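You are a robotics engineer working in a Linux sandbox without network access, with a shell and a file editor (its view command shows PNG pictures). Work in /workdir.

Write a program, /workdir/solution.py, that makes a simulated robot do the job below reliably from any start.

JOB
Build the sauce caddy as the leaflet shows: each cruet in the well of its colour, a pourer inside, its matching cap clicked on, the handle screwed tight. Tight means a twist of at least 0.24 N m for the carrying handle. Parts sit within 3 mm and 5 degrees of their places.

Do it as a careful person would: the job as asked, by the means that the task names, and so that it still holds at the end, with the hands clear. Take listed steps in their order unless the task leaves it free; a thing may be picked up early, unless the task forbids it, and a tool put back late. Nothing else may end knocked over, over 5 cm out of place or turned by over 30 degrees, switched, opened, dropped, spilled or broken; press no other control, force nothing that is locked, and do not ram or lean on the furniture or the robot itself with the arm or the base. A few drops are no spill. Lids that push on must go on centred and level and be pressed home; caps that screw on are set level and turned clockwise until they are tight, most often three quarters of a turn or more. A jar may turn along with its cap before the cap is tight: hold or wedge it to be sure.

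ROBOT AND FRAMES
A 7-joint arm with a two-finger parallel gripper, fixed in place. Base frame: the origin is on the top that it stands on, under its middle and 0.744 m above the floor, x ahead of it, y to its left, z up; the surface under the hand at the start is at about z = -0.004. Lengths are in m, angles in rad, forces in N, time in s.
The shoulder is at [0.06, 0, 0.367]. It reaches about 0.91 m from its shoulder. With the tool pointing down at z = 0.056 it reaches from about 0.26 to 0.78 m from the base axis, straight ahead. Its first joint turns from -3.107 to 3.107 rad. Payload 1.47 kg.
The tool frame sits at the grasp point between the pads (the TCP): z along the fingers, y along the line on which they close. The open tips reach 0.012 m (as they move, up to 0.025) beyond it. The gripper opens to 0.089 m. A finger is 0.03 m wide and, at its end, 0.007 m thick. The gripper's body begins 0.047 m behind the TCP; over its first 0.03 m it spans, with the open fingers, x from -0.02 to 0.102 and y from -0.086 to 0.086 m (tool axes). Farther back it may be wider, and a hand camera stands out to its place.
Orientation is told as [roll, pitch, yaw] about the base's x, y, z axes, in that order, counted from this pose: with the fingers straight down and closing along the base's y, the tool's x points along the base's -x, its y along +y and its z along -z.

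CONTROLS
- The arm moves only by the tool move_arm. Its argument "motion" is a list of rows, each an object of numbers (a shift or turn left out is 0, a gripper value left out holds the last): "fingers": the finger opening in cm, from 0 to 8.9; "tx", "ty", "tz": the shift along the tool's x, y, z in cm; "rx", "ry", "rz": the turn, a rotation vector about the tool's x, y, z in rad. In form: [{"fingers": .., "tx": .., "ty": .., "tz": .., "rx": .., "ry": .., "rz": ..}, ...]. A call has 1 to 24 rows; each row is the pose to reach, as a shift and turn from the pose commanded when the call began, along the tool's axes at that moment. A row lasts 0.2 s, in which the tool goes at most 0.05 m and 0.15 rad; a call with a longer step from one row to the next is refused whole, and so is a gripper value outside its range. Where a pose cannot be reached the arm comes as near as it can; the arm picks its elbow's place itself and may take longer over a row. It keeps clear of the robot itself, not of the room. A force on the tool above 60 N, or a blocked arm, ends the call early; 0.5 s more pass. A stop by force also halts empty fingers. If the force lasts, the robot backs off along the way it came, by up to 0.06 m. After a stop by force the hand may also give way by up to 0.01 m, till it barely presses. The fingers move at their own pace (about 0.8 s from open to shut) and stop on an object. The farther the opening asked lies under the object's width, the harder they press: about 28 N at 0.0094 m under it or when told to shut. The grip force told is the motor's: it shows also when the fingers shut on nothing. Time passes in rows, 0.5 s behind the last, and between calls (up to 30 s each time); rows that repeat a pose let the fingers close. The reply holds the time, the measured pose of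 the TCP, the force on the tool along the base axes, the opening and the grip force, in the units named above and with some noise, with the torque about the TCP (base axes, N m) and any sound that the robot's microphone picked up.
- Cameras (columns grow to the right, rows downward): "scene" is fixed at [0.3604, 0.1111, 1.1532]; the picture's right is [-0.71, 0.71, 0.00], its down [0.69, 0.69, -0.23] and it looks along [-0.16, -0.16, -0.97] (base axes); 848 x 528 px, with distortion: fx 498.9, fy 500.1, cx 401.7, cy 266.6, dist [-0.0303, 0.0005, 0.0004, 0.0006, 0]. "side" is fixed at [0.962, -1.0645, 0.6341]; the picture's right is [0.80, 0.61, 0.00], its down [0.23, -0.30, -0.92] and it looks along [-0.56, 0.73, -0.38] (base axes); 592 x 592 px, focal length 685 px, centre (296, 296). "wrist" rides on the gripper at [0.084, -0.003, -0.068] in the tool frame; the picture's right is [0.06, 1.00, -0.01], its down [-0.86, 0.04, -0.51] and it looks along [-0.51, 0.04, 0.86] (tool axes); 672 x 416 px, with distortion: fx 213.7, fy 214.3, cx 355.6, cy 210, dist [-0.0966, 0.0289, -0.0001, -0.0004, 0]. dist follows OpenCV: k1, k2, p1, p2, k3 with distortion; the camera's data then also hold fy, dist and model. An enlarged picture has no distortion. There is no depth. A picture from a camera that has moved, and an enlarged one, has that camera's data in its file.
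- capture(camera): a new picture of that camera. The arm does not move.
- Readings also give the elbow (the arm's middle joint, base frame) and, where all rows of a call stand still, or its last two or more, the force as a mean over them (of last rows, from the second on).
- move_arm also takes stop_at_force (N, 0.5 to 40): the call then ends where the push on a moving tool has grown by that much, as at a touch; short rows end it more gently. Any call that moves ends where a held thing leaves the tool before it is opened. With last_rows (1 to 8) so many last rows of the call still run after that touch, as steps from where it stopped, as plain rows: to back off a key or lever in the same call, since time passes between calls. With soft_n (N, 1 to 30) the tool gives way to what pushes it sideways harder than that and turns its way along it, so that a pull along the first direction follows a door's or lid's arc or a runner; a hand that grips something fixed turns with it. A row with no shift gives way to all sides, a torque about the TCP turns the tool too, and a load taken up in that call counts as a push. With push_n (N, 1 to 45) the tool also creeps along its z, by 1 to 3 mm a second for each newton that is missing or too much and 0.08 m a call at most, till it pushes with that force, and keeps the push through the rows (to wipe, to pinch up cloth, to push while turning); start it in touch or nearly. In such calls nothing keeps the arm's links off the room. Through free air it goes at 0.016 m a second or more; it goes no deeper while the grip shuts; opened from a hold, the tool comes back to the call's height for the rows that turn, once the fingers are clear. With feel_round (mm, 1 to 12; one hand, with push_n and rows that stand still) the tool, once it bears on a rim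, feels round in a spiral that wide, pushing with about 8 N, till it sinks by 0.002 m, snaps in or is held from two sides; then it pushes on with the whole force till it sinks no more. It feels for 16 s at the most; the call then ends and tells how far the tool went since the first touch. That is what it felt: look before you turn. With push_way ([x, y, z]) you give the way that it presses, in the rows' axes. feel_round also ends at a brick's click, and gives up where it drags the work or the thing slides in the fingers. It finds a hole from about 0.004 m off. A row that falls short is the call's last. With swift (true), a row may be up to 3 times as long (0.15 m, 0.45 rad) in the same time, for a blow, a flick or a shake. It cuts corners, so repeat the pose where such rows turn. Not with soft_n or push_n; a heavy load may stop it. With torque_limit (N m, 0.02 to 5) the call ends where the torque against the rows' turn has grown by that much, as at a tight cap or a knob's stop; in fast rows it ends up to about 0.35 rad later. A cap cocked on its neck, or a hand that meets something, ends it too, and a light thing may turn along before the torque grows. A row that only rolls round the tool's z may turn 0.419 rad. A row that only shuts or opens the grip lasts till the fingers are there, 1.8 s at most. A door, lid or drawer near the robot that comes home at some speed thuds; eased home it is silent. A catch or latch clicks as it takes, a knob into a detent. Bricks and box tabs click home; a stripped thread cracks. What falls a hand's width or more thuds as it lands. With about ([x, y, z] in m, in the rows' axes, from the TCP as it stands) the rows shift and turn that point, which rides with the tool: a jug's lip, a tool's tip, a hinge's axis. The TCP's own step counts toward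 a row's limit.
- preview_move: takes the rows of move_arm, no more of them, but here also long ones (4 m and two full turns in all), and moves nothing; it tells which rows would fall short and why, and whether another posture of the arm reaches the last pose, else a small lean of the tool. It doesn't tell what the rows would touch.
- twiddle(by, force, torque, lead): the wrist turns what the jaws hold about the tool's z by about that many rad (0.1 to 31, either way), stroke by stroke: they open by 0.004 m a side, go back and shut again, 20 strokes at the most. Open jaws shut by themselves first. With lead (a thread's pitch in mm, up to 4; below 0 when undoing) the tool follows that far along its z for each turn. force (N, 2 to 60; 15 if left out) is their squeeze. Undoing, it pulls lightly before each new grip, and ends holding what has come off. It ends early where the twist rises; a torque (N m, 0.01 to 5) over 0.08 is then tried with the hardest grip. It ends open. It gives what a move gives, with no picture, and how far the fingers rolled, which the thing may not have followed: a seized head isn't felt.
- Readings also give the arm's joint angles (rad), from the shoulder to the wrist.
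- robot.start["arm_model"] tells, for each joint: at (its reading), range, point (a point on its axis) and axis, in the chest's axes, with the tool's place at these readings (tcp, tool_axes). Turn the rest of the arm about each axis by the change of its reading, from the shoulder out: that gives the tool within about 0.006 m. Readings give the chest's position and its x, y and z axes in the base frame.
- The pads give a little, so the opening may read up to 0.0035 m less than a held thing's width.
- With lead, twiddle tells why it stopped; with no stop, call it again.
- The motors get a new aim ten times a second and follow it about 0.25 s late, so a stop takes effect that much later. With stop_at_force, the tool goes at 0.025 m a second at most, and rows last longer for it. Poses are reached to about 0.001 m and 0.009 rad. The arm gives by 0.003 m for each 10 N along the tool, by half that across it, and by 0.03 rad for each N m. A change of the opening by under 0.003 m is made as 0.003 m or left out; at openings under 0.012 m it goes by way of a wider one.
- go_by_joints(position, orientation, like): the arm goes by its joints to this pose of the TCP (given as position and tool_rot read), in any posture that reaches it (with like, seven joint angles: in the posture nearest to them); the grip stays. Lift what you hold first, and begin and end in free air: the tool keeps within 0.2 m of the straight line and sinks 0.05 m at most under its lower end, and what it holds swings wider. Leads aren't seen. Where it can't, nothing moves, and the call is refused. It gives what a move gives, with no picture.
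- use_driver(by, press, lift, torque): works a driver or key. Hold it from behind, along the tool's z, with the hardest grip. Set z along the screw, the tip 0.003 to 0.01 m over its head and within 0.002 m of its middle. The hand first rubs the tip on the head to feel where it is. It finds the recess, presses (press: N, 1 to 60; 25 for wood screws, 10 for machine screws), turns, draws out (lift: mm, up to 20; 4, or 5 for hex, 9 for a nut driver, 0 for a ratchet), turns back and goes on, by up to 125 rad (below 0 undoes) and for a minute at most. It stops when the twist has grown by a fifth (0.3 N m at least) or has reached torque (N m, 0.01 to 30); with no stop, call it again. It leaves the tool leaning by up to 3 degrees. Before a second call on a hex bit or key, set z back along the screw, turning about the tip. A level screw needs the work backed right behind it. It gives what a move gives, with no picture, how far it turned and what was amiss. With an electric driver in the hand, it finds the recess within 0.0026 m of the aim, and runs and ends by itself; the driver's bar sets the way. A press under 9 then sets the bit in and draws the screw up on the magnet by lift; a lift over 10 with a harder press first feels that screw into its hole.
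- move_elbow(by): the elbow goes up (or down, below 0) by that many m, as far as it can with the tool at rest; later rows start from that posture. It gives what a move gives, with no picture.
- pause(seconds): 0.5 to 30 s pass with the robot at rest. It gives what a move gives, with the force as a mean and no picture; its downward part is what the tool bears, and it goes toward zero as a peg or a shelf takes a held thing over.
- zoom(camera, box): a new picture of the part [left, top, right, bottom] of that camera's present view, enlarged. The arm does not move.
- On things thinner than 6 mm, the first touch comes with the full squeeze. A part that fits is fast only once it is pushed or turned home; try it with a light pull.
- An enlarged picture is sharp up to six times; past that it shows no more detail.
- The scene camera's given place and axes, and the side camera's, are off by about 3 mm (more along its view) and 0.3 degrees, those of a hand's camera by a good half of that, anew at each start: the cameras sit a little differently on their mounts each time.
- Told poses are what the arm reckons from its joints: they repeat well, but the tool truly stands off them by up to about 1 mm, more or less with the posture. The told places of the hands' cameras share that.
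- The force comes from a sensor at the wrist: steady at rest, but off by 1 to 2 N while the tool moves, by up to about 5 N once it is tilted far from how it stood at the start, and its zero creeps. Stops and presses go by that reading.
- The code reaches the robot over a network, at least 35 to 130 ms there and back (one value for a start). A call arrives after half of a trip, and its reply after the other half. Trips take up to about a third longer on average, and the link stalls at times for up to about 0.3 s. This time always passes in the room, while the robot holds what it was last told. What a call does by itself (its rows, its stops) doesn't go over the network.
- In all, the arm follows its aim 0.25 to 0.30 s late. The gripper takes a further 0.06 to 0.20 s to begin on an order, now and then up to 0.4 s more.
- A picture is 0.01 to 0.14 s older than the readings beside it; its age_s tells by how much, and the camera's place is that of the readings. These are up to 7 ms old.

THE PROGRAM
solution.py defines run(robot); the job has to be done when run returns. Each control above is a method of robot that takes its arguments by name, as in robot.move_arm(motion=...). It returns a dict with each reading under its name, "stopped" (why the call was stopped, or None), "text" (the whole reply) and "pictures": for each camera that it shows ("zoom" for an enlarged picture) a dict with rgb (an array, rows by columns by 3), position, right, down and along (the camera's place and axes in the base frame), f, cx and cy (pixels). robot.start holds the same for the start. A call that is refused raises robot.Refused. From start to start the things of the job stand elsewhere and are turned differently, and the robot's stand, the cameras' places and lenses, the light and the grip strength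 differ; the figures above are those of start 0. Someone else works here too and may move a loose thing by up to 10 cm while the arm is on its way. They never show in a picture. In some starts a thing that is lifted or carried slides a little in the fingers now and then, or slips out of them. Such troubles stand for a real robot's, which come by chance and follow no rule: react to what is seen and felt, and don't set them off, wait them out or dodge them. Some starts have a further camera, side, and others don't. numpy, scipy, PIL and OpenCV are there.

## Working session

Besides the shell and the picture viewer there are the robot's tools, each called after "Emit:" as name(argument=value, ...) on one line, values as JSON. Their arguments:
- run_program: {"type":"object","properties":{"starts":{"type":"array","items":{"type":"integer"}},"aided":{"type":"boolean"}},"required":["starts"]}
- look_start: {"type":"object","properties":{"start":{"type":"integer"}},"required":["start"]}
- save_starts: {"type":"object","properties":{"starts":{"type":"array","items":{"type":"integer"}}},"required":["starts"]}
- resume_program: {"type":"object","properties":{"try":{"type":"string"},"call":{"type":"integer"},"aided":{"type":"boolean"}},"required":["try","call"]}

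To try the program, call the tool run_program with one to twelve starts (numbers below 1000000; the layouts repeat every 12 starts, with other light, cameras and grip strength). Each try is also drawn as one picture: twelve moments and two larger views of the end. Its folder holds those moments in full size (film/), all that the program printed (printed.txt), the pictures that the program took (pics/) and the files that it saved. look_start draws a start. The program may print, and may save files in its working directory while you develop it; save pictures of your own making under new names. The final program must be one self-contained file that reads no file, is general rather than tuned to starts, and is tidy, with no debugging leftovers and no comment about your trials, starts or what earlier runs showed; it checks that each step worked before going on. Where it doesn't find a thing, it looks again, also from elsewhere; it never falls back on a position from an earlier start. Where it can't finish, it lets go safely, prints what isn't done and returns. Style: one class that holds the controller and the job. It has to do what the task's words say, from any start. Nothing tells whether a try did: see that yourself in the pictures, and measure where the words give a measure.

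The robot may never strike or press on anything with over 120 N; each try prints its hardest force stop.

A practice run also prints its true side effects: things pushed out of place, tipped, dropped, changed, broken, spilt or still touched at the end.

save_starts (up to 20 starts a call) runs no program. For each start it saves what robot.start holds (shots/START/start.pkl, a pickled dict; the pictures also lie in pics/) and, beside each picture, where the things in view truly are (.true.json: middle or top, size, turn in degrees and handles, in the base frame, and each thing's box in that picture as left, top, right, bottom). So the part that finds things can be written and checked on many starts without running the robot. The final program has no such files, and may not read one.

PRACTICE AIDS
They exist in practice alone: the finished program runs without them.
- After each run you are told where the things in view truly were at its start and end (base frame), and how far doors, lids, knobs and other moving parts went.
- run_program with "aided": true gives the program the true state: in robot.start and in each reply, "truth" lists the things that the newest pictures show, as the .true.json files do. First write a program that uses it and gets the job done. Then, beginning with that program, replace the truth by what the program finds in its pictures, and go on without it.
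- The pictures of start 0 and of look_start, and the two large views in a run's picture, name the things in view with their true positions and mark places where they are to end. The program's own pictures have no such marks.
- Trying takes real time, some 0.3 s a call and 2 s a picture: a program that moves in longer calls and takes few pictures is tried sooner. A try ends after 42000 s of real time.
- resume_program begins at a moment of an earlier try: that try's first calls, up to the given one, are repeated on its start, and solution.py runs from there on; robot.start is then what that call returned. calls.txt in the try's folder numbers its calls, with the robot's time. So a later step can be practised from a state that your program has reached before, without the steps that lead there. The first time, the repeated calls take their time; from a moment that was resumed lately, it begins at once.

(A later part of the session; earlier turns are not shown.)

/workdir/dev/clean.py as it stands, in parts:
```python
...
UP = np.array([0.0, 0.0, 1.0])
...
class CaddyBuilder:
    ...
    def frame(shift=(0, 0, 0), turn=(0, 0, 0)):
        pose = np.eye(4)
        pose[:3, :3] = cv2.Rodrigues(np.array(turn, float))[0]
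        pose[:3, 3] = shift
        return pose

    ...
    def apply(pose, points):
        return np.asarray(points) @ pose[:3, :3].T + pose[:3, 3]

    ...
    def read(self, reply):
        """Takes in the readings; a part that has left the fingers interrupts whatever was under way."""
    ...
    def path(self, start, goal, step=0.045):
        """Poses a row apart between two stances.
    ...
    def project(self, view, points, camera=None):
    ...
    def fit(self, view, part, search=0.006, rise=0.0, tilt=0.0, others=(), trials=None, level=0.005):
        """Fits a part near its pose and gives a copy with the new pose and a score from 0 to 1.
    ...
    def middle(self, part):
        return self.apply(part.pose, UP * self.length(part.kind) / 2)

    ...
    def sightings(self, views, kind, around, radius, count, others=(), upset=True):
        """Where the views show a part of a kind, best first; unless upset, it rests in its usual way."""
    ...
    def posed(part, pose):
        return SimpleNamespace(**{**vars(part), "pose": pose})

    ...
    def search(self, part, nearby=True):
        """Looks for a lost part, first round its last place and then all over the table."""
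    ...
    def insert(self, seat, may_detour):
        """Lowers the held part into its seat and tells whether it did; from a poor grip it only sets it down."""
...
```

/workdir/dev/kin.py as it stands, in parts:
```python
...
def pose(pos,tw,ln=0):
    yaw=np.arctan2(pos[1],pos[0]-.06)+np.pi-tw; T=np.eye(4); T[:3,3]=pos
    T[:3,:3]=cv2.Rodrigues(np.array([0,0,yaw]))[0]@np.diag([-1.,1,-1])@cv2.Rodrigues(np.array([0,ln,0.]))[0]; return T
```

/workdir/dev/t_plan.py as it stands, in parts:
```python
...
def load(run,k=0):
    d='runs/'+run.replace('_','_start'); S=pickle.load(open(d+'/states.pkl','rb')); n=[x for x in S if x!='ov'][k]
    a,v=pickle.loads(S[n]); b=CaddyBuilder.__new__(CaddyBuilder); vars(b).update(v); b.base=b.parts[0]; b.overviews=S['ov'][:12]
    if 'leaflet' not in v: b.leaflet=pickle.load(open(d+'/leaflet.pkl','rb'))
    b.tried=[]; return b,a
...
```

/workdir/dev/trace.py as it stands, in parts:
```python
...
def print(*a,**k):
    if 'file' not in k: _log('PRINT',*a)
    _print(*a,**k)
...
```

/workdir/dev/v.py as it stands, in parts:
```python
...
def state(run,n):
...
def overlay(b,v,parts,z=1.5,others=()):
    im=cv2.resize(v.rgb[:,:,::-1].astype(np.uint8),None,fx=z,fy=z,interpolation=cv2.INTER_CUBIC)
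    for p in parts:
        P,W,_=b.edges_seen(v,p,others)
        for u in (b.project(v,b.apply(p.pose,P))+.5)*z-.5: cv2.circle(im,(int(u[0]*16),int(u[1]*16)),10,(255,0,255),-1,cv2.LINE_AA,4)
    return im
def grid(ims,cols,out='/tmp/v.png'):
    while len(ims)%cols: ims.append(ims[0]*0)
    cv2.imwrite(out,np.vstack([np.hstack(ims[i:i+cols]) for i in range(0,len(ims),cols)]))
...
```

```bash
cd /workdir && cat src/40_survey.py; grep "#88 " runs/029_start31401/log.txt | cut -c230-600;  grep "#713 " runs/029_start7208/log.txt | cut -c230-600
```

```text
    # ------------------------------------------------------------------ taking stock

    def look_wide(self):
        """Two pictures that together cover the table on one side of the hand."""
        camera = self.tool @ np.linalg.inv(self.first_view.tool) @ self.first_view.told
        return [self.look(self.apply(camera, (side, -0.19, 1)), 0.83) for side in (-0.42, 0.42)]

    def overview(self, position, twist):
        self.cruise(self.path(self.stance(self.tool), np.array([*position[:2], LOOKOUT_HEIGHT, twist, 0])))
        return self.look_wide()

    def find_base(self, position):
        """Finds the base, and roughly the kit's size, by looking round from over a place."""
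        for twist in (0.0, 1.5, 2.9, -1.5):
            best = []
            for view in self.overview(position, twist):
                for self.scale in np.arange(0.88, 1.13, 0.04):
                    for pose in self.likely_poses(view, "base", RESTS["base"][0], position, 0.5, 1):
                        base = self.fit(view, SimpleNamespace(kind="base", pose=pose), 0.002, rise=0.01)
                        best.append((base.score * min(1, base.shown + 0.3), self.scale, base))
            merit, self.scale, base = max(best, key=lambda entry: entry[0], default=(0, 1.0, None))
            if merit > 0.5:
                return base
        raise RuntimeError("the base was not found")

    def measure_base(self):
        """Views the base from all sides, which also tells the table's height and the camera's true seat."""
        position = self.tool[:3, 3]
        for _ in range(4):
            base = self.find_base(position)
            position, views = base.pose[:3, 3], []
            for distance, twist, lean in ((0.28, -1.2, 0), (0.16, -2.2, 0.3), (0.1, -1, 0), (0.13, 0, -0.4),
                                          (0.16, 1, 0), (0.1, 2.2, 0.3), (0.28, 1.5, 0)):
                pose = self.backed(self.tool_pose(position + 0.045 * UP, twist, lean), distance)
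                self.cruise(self.path(self.stance(self.tool), self.stance(pose)))
                views.append(self.look(position + 0.02 * UP, 0.22))
                seen = self.fit(views[-1], base, 0.012, rise=0.01, tilt=0.01)
                if seen.score < PLAIN["base"]:
                    break
            else:
                for search in (0.012, 0.004, 0.002):
                    fits = [self.fit(view, base, search, rise=0.01, tilt=0.01) for view in views]
                    base.pose = self.fit_mount(base.pose, fits)
                fits = [self.fit(view, base, 0.002) for view in views]
                if max(np.linalg.norm((fit.pose - base.pose)[:3, 3]) for fit in fits) < 0.0015:
                    self.table = base.pose[2, 3]
                    self.base = self.appraise(views, base, ())
                    self.parts, self.wells = [self.base], dict(zip(self.name_colours(self.base.paint), WELLS))
                    return
        raise RuntimeError("the base could not be measured")

    @staticmethod
    def name_colours(paints):
        """Gives each of five paints another of the five colours."""
        misfit = ((np.vstack(paints)[:, None] - [PAINTS[colour] for colour in COLOURS]) ** 2).sum(2)
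        return [COLOURS[k] for k in linear_sum_assignment(misfit)[1]]

    def overlap(self, one, other):
        """Whether two parts would take up the same piece of the table."""
        one, other = (cv2.convexHull(self.surface(part)[:, :2].astype(np.float32) * 1e3) for part in (one, other))
        return cv2.intersectConvexConvex(one, other)[0] > 0.2 * min(map(cv2.contourArea, (one, other)))

    def find_parts(self):
        """Finds all loose parts and tells their colours apart."""
        views, middle = [], self.bearing(self.base.pose[:3, 3])
        for aside, twist in ((-0.65, 1.57), (-0.65, -1.57), (0, -1.57), (0, 1.57), (0.7, 1.57), (0.7, -1.57)):
            views += self.overview(SHOULDER + 0.38 * np.array([np.cos(middle + aside), np.sin(middle + aside)]), twist)
        missing, seen = self.sort_out(views)
        self.map_bare_table(views)
        self.find_leaflet(views)
        views.clear()
        self.map_work_area()
        for kind in missing:
            part = SimpleNamespace(kind=kind, pose=self.base.pose, colour=None, seat=None, lost=True, paint=None)
            hints = [hint for hint in seen if hint.kind == kind and self.may_be(part, hint)]
            if not any(self.inspect(part, spot) for spot in self.promising_spots(hints)[:3]):
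                self.search(part, nearby=False)
            self.parts.append(part)
            self.map_work_area()
        for kind in ("cruet", "cap"):
            five = [part for part in self.parts if part.kind == kind]
            for part, colour in zip(five, self.name_colours([part.paint for part in five])):
                part.colour = colour

    def sort_out(self, views):
        """Takes the best sightings that can all be true at once; gives the kinds still missing and all sightings."""
        missing = [kind for kind, _ in STEPS]
        seen = [part for kind in HANDLING for part in self.sightings(
            views, kind, self.base.pose[:3, 3], 0.7, missing.count(kind) + 2, upset=False)]
        for part in sorted(seen, key=lambda part: -part.score - 0.1 * (part.kind in ("handle", "cruet"))):
            if part.kind in missing and part.score > PLAIN[part.kind] and not any(
                    self.overlap(part, other) for other in self.parts):
                self.parts.append(part)
                missing.remove(part.kind)
        return missing, seen

    def on_leaflet(self, places, across, up):
        """Points on the leaflet at shares of its width and height.

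        A place tells how far its foot and its two sides are from the base's middle, and in which direction it stands.
        """
        foot, right, left, way = places.T[..., None]
        rise = up * (left - right) * LEAFLET_HEIGHT
        spots = (foot + rise * np.cos(LEAFLET_SLOPE) + 1j * (right + across * (left - right))) * np.exp(1j * way)
        return np.dstack([spots.real, spots.imag, rise * np.sin(LEAFLET_SLOPE)]) + self.base.pose[:3, 3]

    def rate_leaflets(self, views, places, margin):
        """For each place, how much lighter and yellower it is just inside the leaflet's lower half than outside."""
        shares = np.linspace(0.04, 0.96, 12)
        outline = np.array([[*shares, *np.repeat([0, 1], 12)], [*np.zeros(12), *np.tile(shares / 2, 2)]]) - 0.5
        rims = np.array([self.on_leaflet(places, *(0.5 + outline * size)) for size in (1 - margin, 1 + margin)])
        merits = np.zeros(len(places))
        for view in views:
            pixels, tint = self.project(view, rims), self.tint(cv2.blur(view.rgb, (3, 3)))
            _, yellower, lighter = (self.sample(tint, pixels[0]) - self.sample(tint, pixels[1])).T
            contrast = np.clip(lighter + 4 * yellower, 0, 0.4) * (lighter > -0.05)
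            merits += ((contrast.T - 0.1) * ((pixels > 0) & (pixels < view.size)).all((0, 3))).sum(1)
        return merits

    def find_leaflet(self, views):
        """Finds the leaflet's stand, which the hand could topple, and keeps points on its face and its sides."""
        foot, aside, way = np.mgrid[0.1:0.4:0.015, -0.2:0.2:0.025, 0:2 * np.pi:0.08].reshape(3, -1)
        places = np.column_stack([foot, aside - 0.21, aside + 0.21, way])
        places = places[np.argsort(self.rate_leaflets(views, places, 0.09))[-6:]]
        feet = np.mgrid[-0.02:0.02:0.001, 0:1, 0:1, -0.08:0.08:0.005].reshape(4, -1).T
        widths = np.mgrid[0:1, -0.09:0.09:0.003, -0.09:0.09:0.003, 0:1].reshape(4, -1).T
        for place, (changes, margin) in itertools.product(places, ((feet, 0.02), (widths, 0.015), (feet, 0.012))):
            place += changes[self.rate_leaflets(views, place + changes, margin).argmax()]
        merits = self.rate_leaflets(views, places, 0.03)
        self.log("LEAFLET", places[merits.argmax()], np.diff(places[merits.argmax()])[1], merits.max())
        if merits.max() > 15:
            face = self.on_leaflet(places, *np.mgrid[0:1:32j, 0:1:24j].reshape(2, -1))[merits.argmax()]
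            sides = np.r_[face[:24], face[-24:]]
            self.leaflet = np.vstack([face, *np.linspace(sides, sides * [1, 1, 0] + self.table * UP, 8)])

    def map_work_area(self):
        """Notes the area over which the kit lies, and where in it the hand has room."""
        points = np.vstack([SHOULDER] + [self.surface(part)[:, :2] for part in self.parts])
        self.work_area = ConvexHull(points).equations
        places = np.array([SHOULDER + radius * np.array([np.cos(angle), np.sin(angle)])
                           for radius in np.arange(0.31, 0.53, 0.035) for angle in np.arange(-2, 2, 0.035 / radius)])
        beyond = self.beyond_work_area(places)
        self.roomy_places = places[beyond <= max(-0.05, np.sort(beyond)[15])]

    def map_bare_table(self, views):
        """Keeps of some views only what in them looks like the table round the parts."""
        tints = (self.tint(cv2.blur(view.rgb, (5, 5))) for view in views)
        if not self.overviews:
            beside = np.vstack([self.ring_round(part, 0.1 if part is self.base else 0.04) for part in self.parts])
            self.table_tints = np.vstack([self.tint(self.sample(
                cv2.blur(view.rgb, (5, 5)), self.project(view, beside)[None])[0][self.in_sight(view, beside)])
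                for view in views])
        usual = np.median(self.table_tints, axis=0)
        spread = np.maximum(5 * np.median(abs(self.table_tints - usual), axis=0), [0.04, 0.06, 0.2])
        for view, tint in zip(views, tints):
            bare = np.uint8(cv2.blur(np.float32((abs(tint - usual) < spread).all(2)), (15, 15)) > 0.8)
            camera = {key: value for key, value in vars(view).items() if key not in ("rgb", "slopes", "field")}
            self.overviews.append(SimpleNamespace(**camera, bare=bare))
 STOP the tool went since the first touch: [-0.0033, 0.0019, -0.0142] | stopped in row 3: it sank and bears again, or is held from two sides; the commanded pose is now the measured one



.9 ;  the tool went since the first touch: [-0.0011, -0.0058, -0.0037]
```

```bash
cd /workdir && cat > dev/slips.py <<'E'
import re,glob,sys,pickle,numpy as np
for f in sorted(sum((glob.glob(f'/workdir/runs/{b}_*/log.txt') for b in sys.argv[1:]),[])):
    L=open(f).read().split('\n')
    try:
        S=pickle.load(open(f.replace('log.txt','states.pkl'),'rb')); base=pickle.loads(S[[k for k in S if k!='ov'][0]])[1]['parts'][0].pose[:3,3]
    except Exception: continue
    for i,l in enumerate(L):
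        if 'PRINT' in l and 'slipped' in l:
            j=i
            while ' P[' not in L[j] or ' . ' not in L[j]: j-=1
            P=eval(re.search(r' P(\[.*?\])',L[j]).group(1))
            k=i
            while '> pick' not in L[k]: k-=1
            st=eval(re.search(r'@(\[.*?\])',L[k]).group(1))
            t0=[float(x.split()[0]) for x in L[k:i] if ' . m1  ' in x][0]
            nxt=[x for x in L[i+1:] if '> install' in x or 'PRINT Stopped' in x or 'is built' in x][0]
            pk=[x for x in L[i+1:] if '> pick' in x][:1]
            print(f.split('/')[-2],l.split('the ')[1].split()[0],'from base %.2f'%np.hypot(P[0]-base[0],P[1]-base[1]),'gone %.2f'%np.hypot(P[0]-st[0]/1e3,P[1]-st[1]/1e3),'z %.2f'%P[2],'FAIL' if 'Stopped' in nxt else 'ok %d s'%(float(nxt.split()[0])-float(l.split()[0])), re.search(r'ax\[.*?\]|$',pk[0]).group(0) if pk else '')
E
python3 dev/slips.py 019 020 023 024 025 026 027 029
```

```text
019_start138 guard from base 0.30 gone 0.00 z 0.08 ok 84 s 
020_start147 guard from base 0.30 gone 0.00 z 0.09 ok 66 s 
020_start149 handle from base 0.13 gone 0.06 z 0.14 FAIL 
020_start153 pourer from base 0.33 gone 0.02 z 0.09 ok 156 s ax[-0.43, 0.82, 0.37]
023_start149 handle from base 0.13 gone 0.06 z 0.08 ok 270 s ax[1.0, 0.05, 0.04]
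023_start158 pourer from base 0.12 gone 0.21 z 0.21 FAIL 
023_start161 sleeve from base 0.00 gone 0.16 z 0.06 FAIL 
023_start162 cruet from base 0.13 gone 0.00 z 0.15 ok 249 s ax[-0.36, 0.93, 0.0]
023_start162 cruet from base 0.16 gone 0.05 z 0.16 ok 196 s ax[-0.4, 0.92, 0.0]
023_start162 cruet from base 0.25 gone 0.00 z 0.15 ok 346 s ax[0.89, -0.45, 0.0]
023_start162 cruet from base 0.23 gone 0.00 z 0.15 ok 189 s ax[0.99, 0.14, -0.0]
024_start158 cruet from base 0.23 gone 0.00 z 0.11 ok 230 s ax[-0.86, -0.5, 0.0]
025_start168 cap from base 0.18 gone 0.14 z 0.23 ok 161 s ax[-0.99, -0.13, 0.0]
025_start174 handle from base 0.23 gone 0.19 z 0.16 ok 271 s ax[-0.8, -0.59, 0.04]
025_start178 sleeve from base 0.16 gone 0.03 z 0.13 ok 86 s 
026_start180 cruet from base 0.23 gone 0.02 z 0.11 ok 86 s 
026_start181 cruet from base 0.30 gone 0.00 z 0.11 ok 92 s 
026_start181 handle from base 0.25 gone 0.65 z 0.05 ok 253 s ax[-0.97, -0.24, 0.04]
026_start187 guard from base 0.29 gone 0.00 z 0.05 ok 72 s 
026_start188 pourer from base 0.26 gone 0.09 z 0.15 ok 90 s 
027_start7206 cruet from base 0.13 gone 0.00 z 0.15 ok 227 s ax[-0.51, 0.86, 0.0]
027_start7206 handle from base 0.22 gone 0.19 z 0.14 FAIL 
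027_start7208 pourer from base 0.28 gone 0.07 z 0.18 FAIL ax[-0.77, 0.14, -0.62]
027_start7211 cruet from base 0.20 gone 0.01 z 0.10 ok 148 s ax[0.56, 0.83, -0.0]
029_start31401 sleeve from base 0.04 gone 0.18 z 0.17 FAIL 
029_start31405 cap from base 0.23 gone 0.12 z 0.13 FAIL 
029_start7208 pourer from base 0.17 gone 0.00 z 0.04 ok 100 s 
```

```bash
cd /workdir && cat > /tmp/t4.py <<'E'
import sys; sys.path.insert(0,'dev')
from v import *
b,v=state('029_31401',26)
part=b.held; print(b.grip[:3,3]*1e3, b.scale)
pad=b.apply(part.pose,17e-3*b.scale*UP)
res=[]
for swing in np.arange(-.4,.41,.1):
  for slide in (0,.004,.008,.012):
    P=b.frame(pad-slide*UP,swing*b.tool[:3,1])@b.frame(-pad)@part.pose
    f=b.fit(v,b.posed(part,P),0.004,rise=.002,tilt=.03,level=.001)
    res.append((f.score,swing,slide,f))
res.sort(key=lambda r:-r[0])
for s,sw,sl,f in res[:10]: print('%.2f n%d sw %.1f sl %.0f'%(s,len(f.match.weights),sw,sl*1e3),((f.pose-part.pose)[:3,3]*1e3).round(1),cv2.Rodrigues(f.pose[:3,:3]@part.pose[:3,:3].T)[0].ravel())
ims=[overlay(b,v,p,4)[550:1150,1050:1650] for p in ([],[SimpleNamespace(kind='sleeve',pose=v.fits[1][2])])]
b2,v2=state('029_31401',24)
ims+=[overlay(b2,v2,p,4)[550:1150,1050:1650] for p in ([],[SimpleNamespace(kind='sleeve',pose=v2.fits[0][2])])]
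grid(ims,2)
# cap paint
run='029_31405'
for ns in ([133,134,135,136],[161,162,163,164]):
    b,_=state(run,ns[-1]); vs=[state(run,n)[1] for n in ns]
    H=b.sightings(vs,'cap',np.array([.552,-.005,0]),.035,2,[p for p in b.parts if not(p.kind=='cap' and p.colour=='green')])
    for h in H: print(h.score,h.pose[2,2],h.paint)
E
python3 /tmp/t4.py
```

```text
[-18.687  -0.317  32.013] 1.0575274597684279
0.92 n91 sw -0.3 sl 8 [-5.4  5.5 -7.4] [0.228 0.185 0.001]
0.92 n124 sw -0.4 sl 8 [-6.6  6.1 -7.1] [ 0.252  0.235 -0.004]
0.91 n91 sw -0.3 sl 12 [-5.8  5.9 -9.7] [0.229 0.188 0.   ]
0.91 n125 sw -0.4 sl 12 [-7.2  6.7 -9.3] [ 0.261  0.242 -0.004]
0.90 n103 sw -0.2 sl 4 [-4.1  3.4 -6.6] [ 0.157  0.144 -0.001]
0.90 n122 sw -0.4 sl 4 [-6.   5.4 -4.4] [ 0.247  0.237 -0.005]
0.90 n128 sw -0.1 sl 12 [ -4.    3.  -10.2] [ 0.118  0.118 -0.001]
0.89 n90 sw -0.3 sl 4 [-4.8  5.  -4.6] [0.233 0.189 0.001]
0.89 n124 sw 0.1 sl 12 [-0.4 -0.9 -8.8] [-0.018 -0.004  0.   ]
0.88 n123 sw -0.0 sl 4 [-0.1 -1.2 -5.2] [-0.005  0.008  0.   ]
0.8132744540008117 1.0 [[-0.356  0.074 -0.621]]
0.8002434647061766 -1.0 [[-0.117  0.007 -0.478]]
0.3302477118086947 6.7066897779524805e-12 [[-0.362  0.111 -0.716]]
0.8075980624347118 -1.0 [[-0.261  0.052 -0.579]]
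0.7340372951349806 1.0 [[-0.493  0.188 -0.851]]
```

View /tmp/v.png

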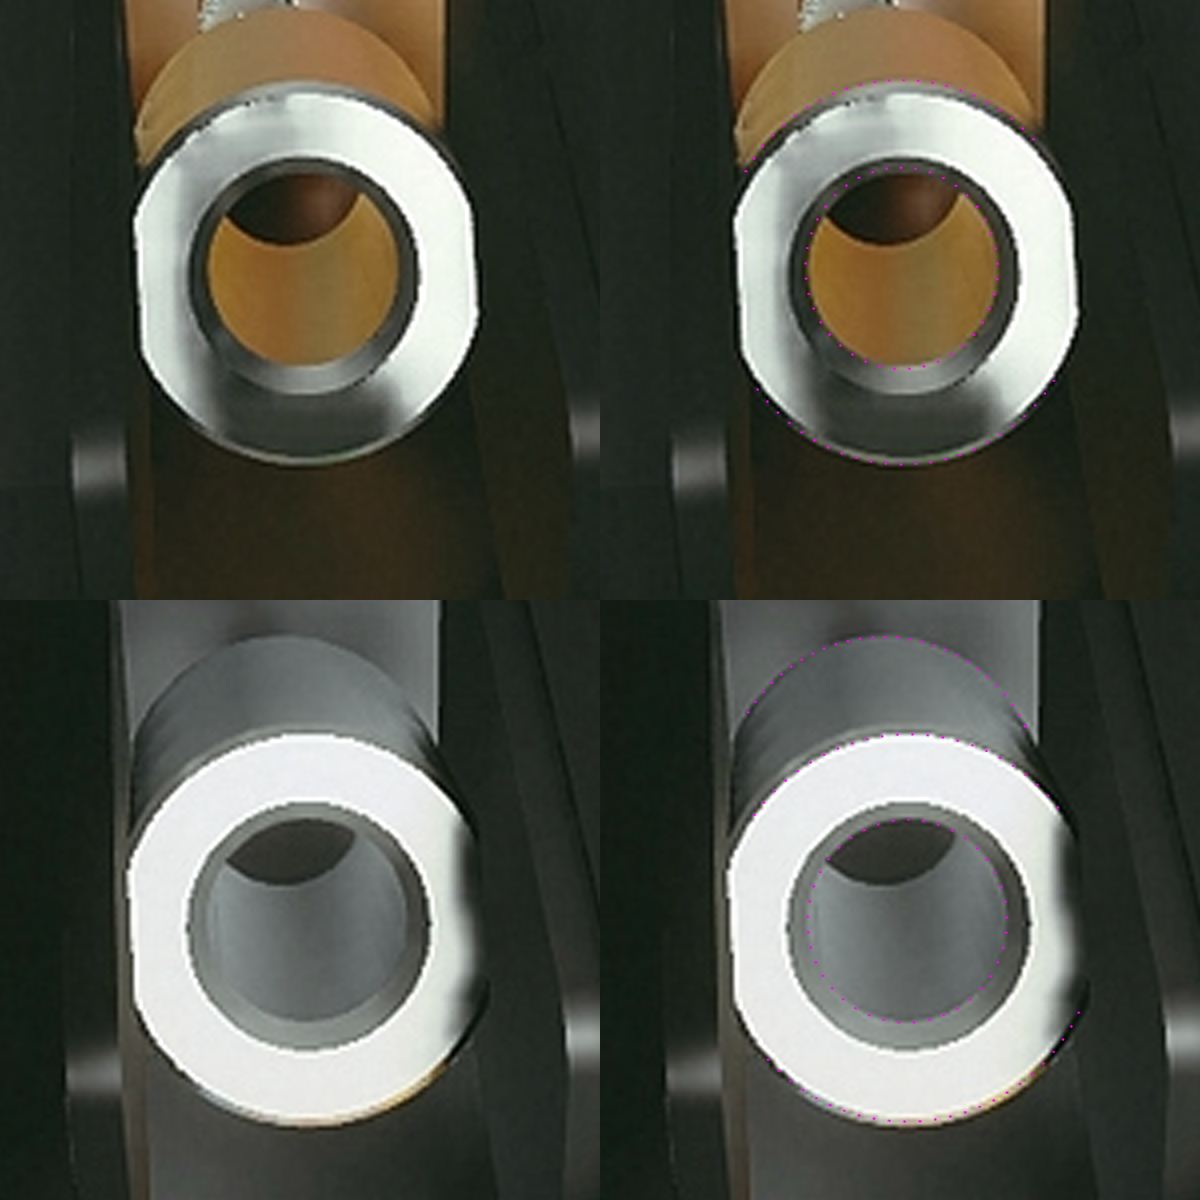

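```bash
cd /workdir && cat > dev/slides.py <<'E'
import re,glob,sys,numpy as np
pat=re.compile(r'fit view(\d+) (\w+) +([\d.]+) shown [\d.]+ d (\[.*?\]) rot (\[.*?\])')
for f in sorted(sum((glob.glob(f'/workdir/runs/{b}_*/log.txt') for b in sys.argv[1:]),[])):
    L=open(f).read().split('\n')
    for i in range(1,len(L)-3):
        a,b,c,z=pat.search(L[i]),pat.search(L[i+1]),pat.search(L[i+2]),pat.search(L[i-1])
        if a and b and not z and a[1]==b[1] and a[2]==b[2] and not(c and c[2]==a[2]):
            w=max((a,b),key=lambda m:float(m[3])); d,r=np.array(eval(w[4])),np.array(eval(w[5]))
            if np.linalg.norm(r)>.045 or abs(d[2])>2.5:
                sh=[x for x in L[i:i+40] if 'SHORT' in x or 'PRINT' in x][:1]
                print(f.split('/')[-2].replace('start',''),w[1],w[2],a[3],b[3],'xy %.1f z %.1f rot %.2f'%(np.hypot(*d[:2]),d[2],np.linalg.norm(r)),sh[0].split()[-1] if sh else '')
E
python3 dev/slides.py 024 025 026 027 029
```

```text
024_158 48 cruet 0.57 0.58 xy 1.1 z -0.2 rot 0.20 
024_158 150 cap 0.65 0.67 xy 1.5 z 0.1 rot 0.09 -1.2602]
024_161 83 handle 0.65 0.69 xy 8.7 z 1.0 rot 0.12 16.6015]
024_161 154 cap 0.71 0.70 xy 1.0 z 0.0 rot 0.05 1.5562]
024_164 124 cap 0.72 0.72 xy 0.8 z -0.4 rot 0.05 1.4615]
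024_164 147 cap 0.62 0.62 xy 0.8 z -0.9 rot 0.06 0.4853]
024_166 126 cap 0.69 0.75 xy 1.4 z 0.5 rot 0.08 1.9664]
024_166 154 cap 0.61 0.67 xy 1.1 z 0.1 rot 0.08 0.7219]
024_167 73 handle 0.59 0.61 xy 0.5 z 0.7 rot 0.21 
024_167 137 cap 0.66 0.70 xy 0.7 z 0.1 rot 0.06 1.7974]
024_167 156 cap 0.67 0.74 xy 0.3 z 0.4 rot 0.05 1.1808]
024_167 158 cap 0.63 0.62 xy 0.6 z 0.3 rot 0.05 1.1808]
024_169 176 cap 0.51 0.54 xy 1.8 z 0.4 rot 0.10 2.2774]
024_169 195 cap 0.65 0.70 xy 1.1 z 0.3 rot 0.05 1.8207]
024_171 153 cap 0.68 0.74 xy 0.4 z 0.1 rot 0.05 2.0017]
024_171 155 cap 0.55 0.60 xy 0.9 z 0.3 rot 0.05 2.0017]
024_172 93 pourer 0.65 0.68 xy 0.4 z -0.1 rot 0.07 4.3246]
024_172 100 pourer 0.57 0.59 xy 0.8 z 0.4 rot 0.08 2.869]
024_172 133 cap 0.67 0.69 xy 1.5 z 0.0 rot 0.09 2.7825]
025_165 142 cap 0.68 0.73 xy 0.9 z 0.4 rot 0.06 1.2654]
025_165 158 cap 0.63 0.70 xy 0.8 z 0.9 rot 0.05 1.8753]
025_168 127 cap 0.58 0.61 xy 1.1 z -0.1 rot 0.06 1.0088]
025_168 146 cap 0.68 0.70 xy 1.5 z -0.2 rot 0.07 0.6606]
025_170 142 cap 0.56 0.63 xy 1.7 z 0.1 rot 0.10 2.4823]
025_170 158 cap 0.20 0.66 xy 0.6 z -8.6 rot 0.05 1.488]
025_173 87 handle 0.69 0.70 xy 4.8 z 0.3 rot 0.07 16.3798]
025_173 139 cap 0.61 0.62 xy 0.9 z 0.8 rot 0.08 2.2678]
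025_173 158 cap 0.64 0.68 xy 1.1 z 0.6 rot 0.08 0.8295]
025_174 61 cruet 0.50 0.81 xy 0.2 z -4.0 rot 0.01 -0.8549]
025_174 150 cap 0.70 0.71 xy 0.6 z -0.9 rot 0.05 0.3484]
025_174 157 cap 0.69 0.74 xy 0.4 z 0.6 rot 0.06 0.3853]
025_174 166 cap 0.20 0.50 xy 1.7 z 3.0 rot 0.09 -2.7432]
025_175 39 cruet 0.59 0.67 xy 1.7 z -1.6 rot 0.05 1.3645]
025_175 139 cap 0.73 0.74 xy 1.7 z 0.0 rot 0.10 0.4134]
025_176 151 cap 0.66 0.65 xy 0.7 z -0.8 rot 0.06 1.1027]
025_177 166 cap 0.55 0.65 xy 1.2 z 0.9 rot 0.08 2.0594]
025_178 137 cap 0.67 0.72 xy 0.4 z 0.3 rot 0.05 1.4844]
025_179 148 cap 0.68 0.72 xy 0.1 z 0.1 rot 0.05 6.0022]
025_179 150 cap 0.53 0.54 xy 0.9 z 0.5 rot 0.05 6.0022]
026_180 40 cruet 0.46 0.63 xy 1.0 z -3.0 rot 0.02 0.3188]
026_180 156 cap 0.66 0.68 xy 1.4 z 0.8 rot 0.07 2.4584]
026_181 179 cap 0.34 0.44 xy 2.8 z 1.5 rot 0.12 -1.4342]
026_182 145 cap 0.73 0.71 xy 0.9 z -0.4 rot 0.05 0.6375]
026_182 147 cap 0.23 0.59 xy 0.2 z 3.7 rot 0.03 0.6375]
026_183 134 cap 0.53 0.56 xy 1.4 z 0.0 rot 0.08 1.4576]
026_185 183 cap 0.58 0.62 xy 1.3 z 0.6 rot 0.09 0.6842]
026_185 190 cap 0.66 0.69 xy 1.7 z 0.5 rot 0.09 1.6608]
026_186 136 cap 0.70 0.75 xy 1.7 z 0.1 rot 0.09 1.7311]
026_186 157 cap 0.66 0.70 xy 0.9 z 0.9 rot 0.06 -0.9188]
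026_186 166 cap 0.63 0.64 xy 1.8 z 0.3 rot 0.11 1.3038]
026_187 148 pourer 0.62 0.66 xy 0.3 z 0.1 rot 0.05 3.5881]
026_187 174 cap 0.67 0.70 xy 1.2 z 0.4 rot 0.06 1.7331]
026_188 111 pourer 0.62 0.63 xy 0.8 z 0.7 rot 0.07 3.1207]
026_188 143 pourer 0.60 0.62 xy 0.7 z -0.9 rot 0.06 1.8644]
026_188 178 cap 0.64 0.65 xy 0.9 z 0.1 rot 0.06 0.8043]
026_191 148 cap 0.71 0.74 xy 0.5 z 1.1 rot 0.05 0.5342]
027_7203 132 cap 0.63 0.66 xy 1.1 z 0.7 rot 0.05 1.3581]
027_7203 153 cap 0.64 0.67 xy 0.7 z 0.1 rot 0.05 1.0476]
027_7205 156 cap 0.59 0.65 xy 0.8 z 0.5 rot 0.07 1.0263]
027_7207 75 handle 0.59 0.64 xy 2.8 z 1.5 rot 0.05 6.4113]
027_7207 148 cap 0.65 0.65 xy 1.0 z -0.2 rot 0.05 0.1959]
027_7208 152 pourer 0.31 0.29 xy 0.9 z 0.6 rot 0.08 
027_7208 160 pourer 0.79 0.83 xy 0.6 z -0.0 rot 0.07 cap
027_7209 139 cap 0.55 0.56 xy 1.6 z 1.2 rot 0.09 2.7987]
027_7209 146 cap 0.57 0.57 xy 0.9 z -0.2 rot 0.05 1.1674]
027_7209 160 cap 0.63 0.71 xy 1.6 z 1.1 rot 0.08 2.2519]
027_7210 110 pourer 0.57 0.58 xy 0.9 z -1.6 rot 0.05 3.6909]
027_7210 145 cap 0.59 0.64 xy 1.9 z 0.1 rot 0.09 2.245]
027_7210 166 cap 0.58 0.59 xy 1.3 z -0.2 rot 0.09 1.7603]
027_7211 76 cruet 0.40 0.68 xy 1.1 z -3.7 rot 0.02 0.3308]
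027_7211 115 handle 0.63 0.74 xy 1.2 z 2.7 rot 0.01 8.1775]
027_7211 174 cap 0.64 0.68 xy 0.8 z 0.0 rot 0.08 1.095]
027_7211 188 cap 0.69 0.72 xy 1.5 z -0.3 rot 0.09 12.7624]
027_7211 190 cap 0.50 0.53 xy 2.3 z 0.3 rot 0.13 12.7624]
029_31400 140 cap 0.68 0.69 xy 1.0 z -0.9 rot 0.09 1.1054]
029_31400 147 cap 0.63 0.64 xy 0.8 z -0.1 rot 0.07 0.666]
029_31401 26 sleeve 0.45 0.90 xy 4.2 z -4.0 rot 0.21 60.2072]
029_31402 50 cruet 0.30 0.68 xy 0.4 z -9.5 rot 0.00 -1.0582]
029_31404 127 cap 0.63 0.55 xy 1.4 z -1.0 rot 0.07 1.3506]
029_31405 54 cruet 0.35 0.64 xy 0.3 z -9.3 rot 0.01 -0.5854]
029_31405 183 cap 0.70 0.78 xy 0.7 z 0.3 rot 0.07 30.1567]
029_31406 133 cap 0.63 0.68 xy 0.9 z 0.8 rot 0.07 5.4166]
029_31406 145 cap 0.73 0.72 xy 0.9 z 0.4 rot 0.05 6.1542]
029_7201 148 cap 0.64 0.70 xy 0.5 z 0.0 rot 0.05 1.5549]
029_7201 155 cap 0.64 0.68 xy 0.5 z 0.1 rot 0.05 1.105]
029_7206 33 cruet 0.31 0.68 xy 0.7 z -5.3 rot 0.02 -0.3263]
029_7206 158 cap 0.62 0.68 xy 0.8 z -0.1 rot 0.06 0.389]
029_7206 163 cap 0.67 0.72 xy 0.6 z 0.3 rot 0.05 -0.4714]
029_7208 61 cruet 0.47 0.78 xy 0.7 z -2.9 rot 0.02 -0.3488]
029_7208 75 handle 0.31 0.56 xy 11.0 z 1.7 rot 0.16 14.7037]
029_7208 157 cap 0.66 0.64 xy 1.3 z -1.0 rot 0.07 6.1371]
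```

```bash
cd /workdir && cat > /tmp/t5.py <<'E'
import sys; sys.path.insert(0,'dev')
from v import *
ims=[]
for run,n in (('025_175',139),('026_186',136),('029_7208',157)):
    b,v=state(run,n); part=b.held
    f=max([f for f in v.fits if f[0]=='cap'],key=lambda f:f[3])
    c=(b.project(v,b.middle(part))*2).astype(int); y=int(np.clip(c[1]-230,0,832-460)); x=int(c[0]-200)
    for P in (None,part.pose,f[2]):
        im=overlay(b,v,[] if P is None else [SimpleNamespace(kind='cap',pose=P)],2)[y:y+460,x:x+400]
        ims.append(np.uint8(255*(im/255.)**.6))
grid(ims,3)
E
python3 /tmp/t5.py
```

```text
(no output)
```

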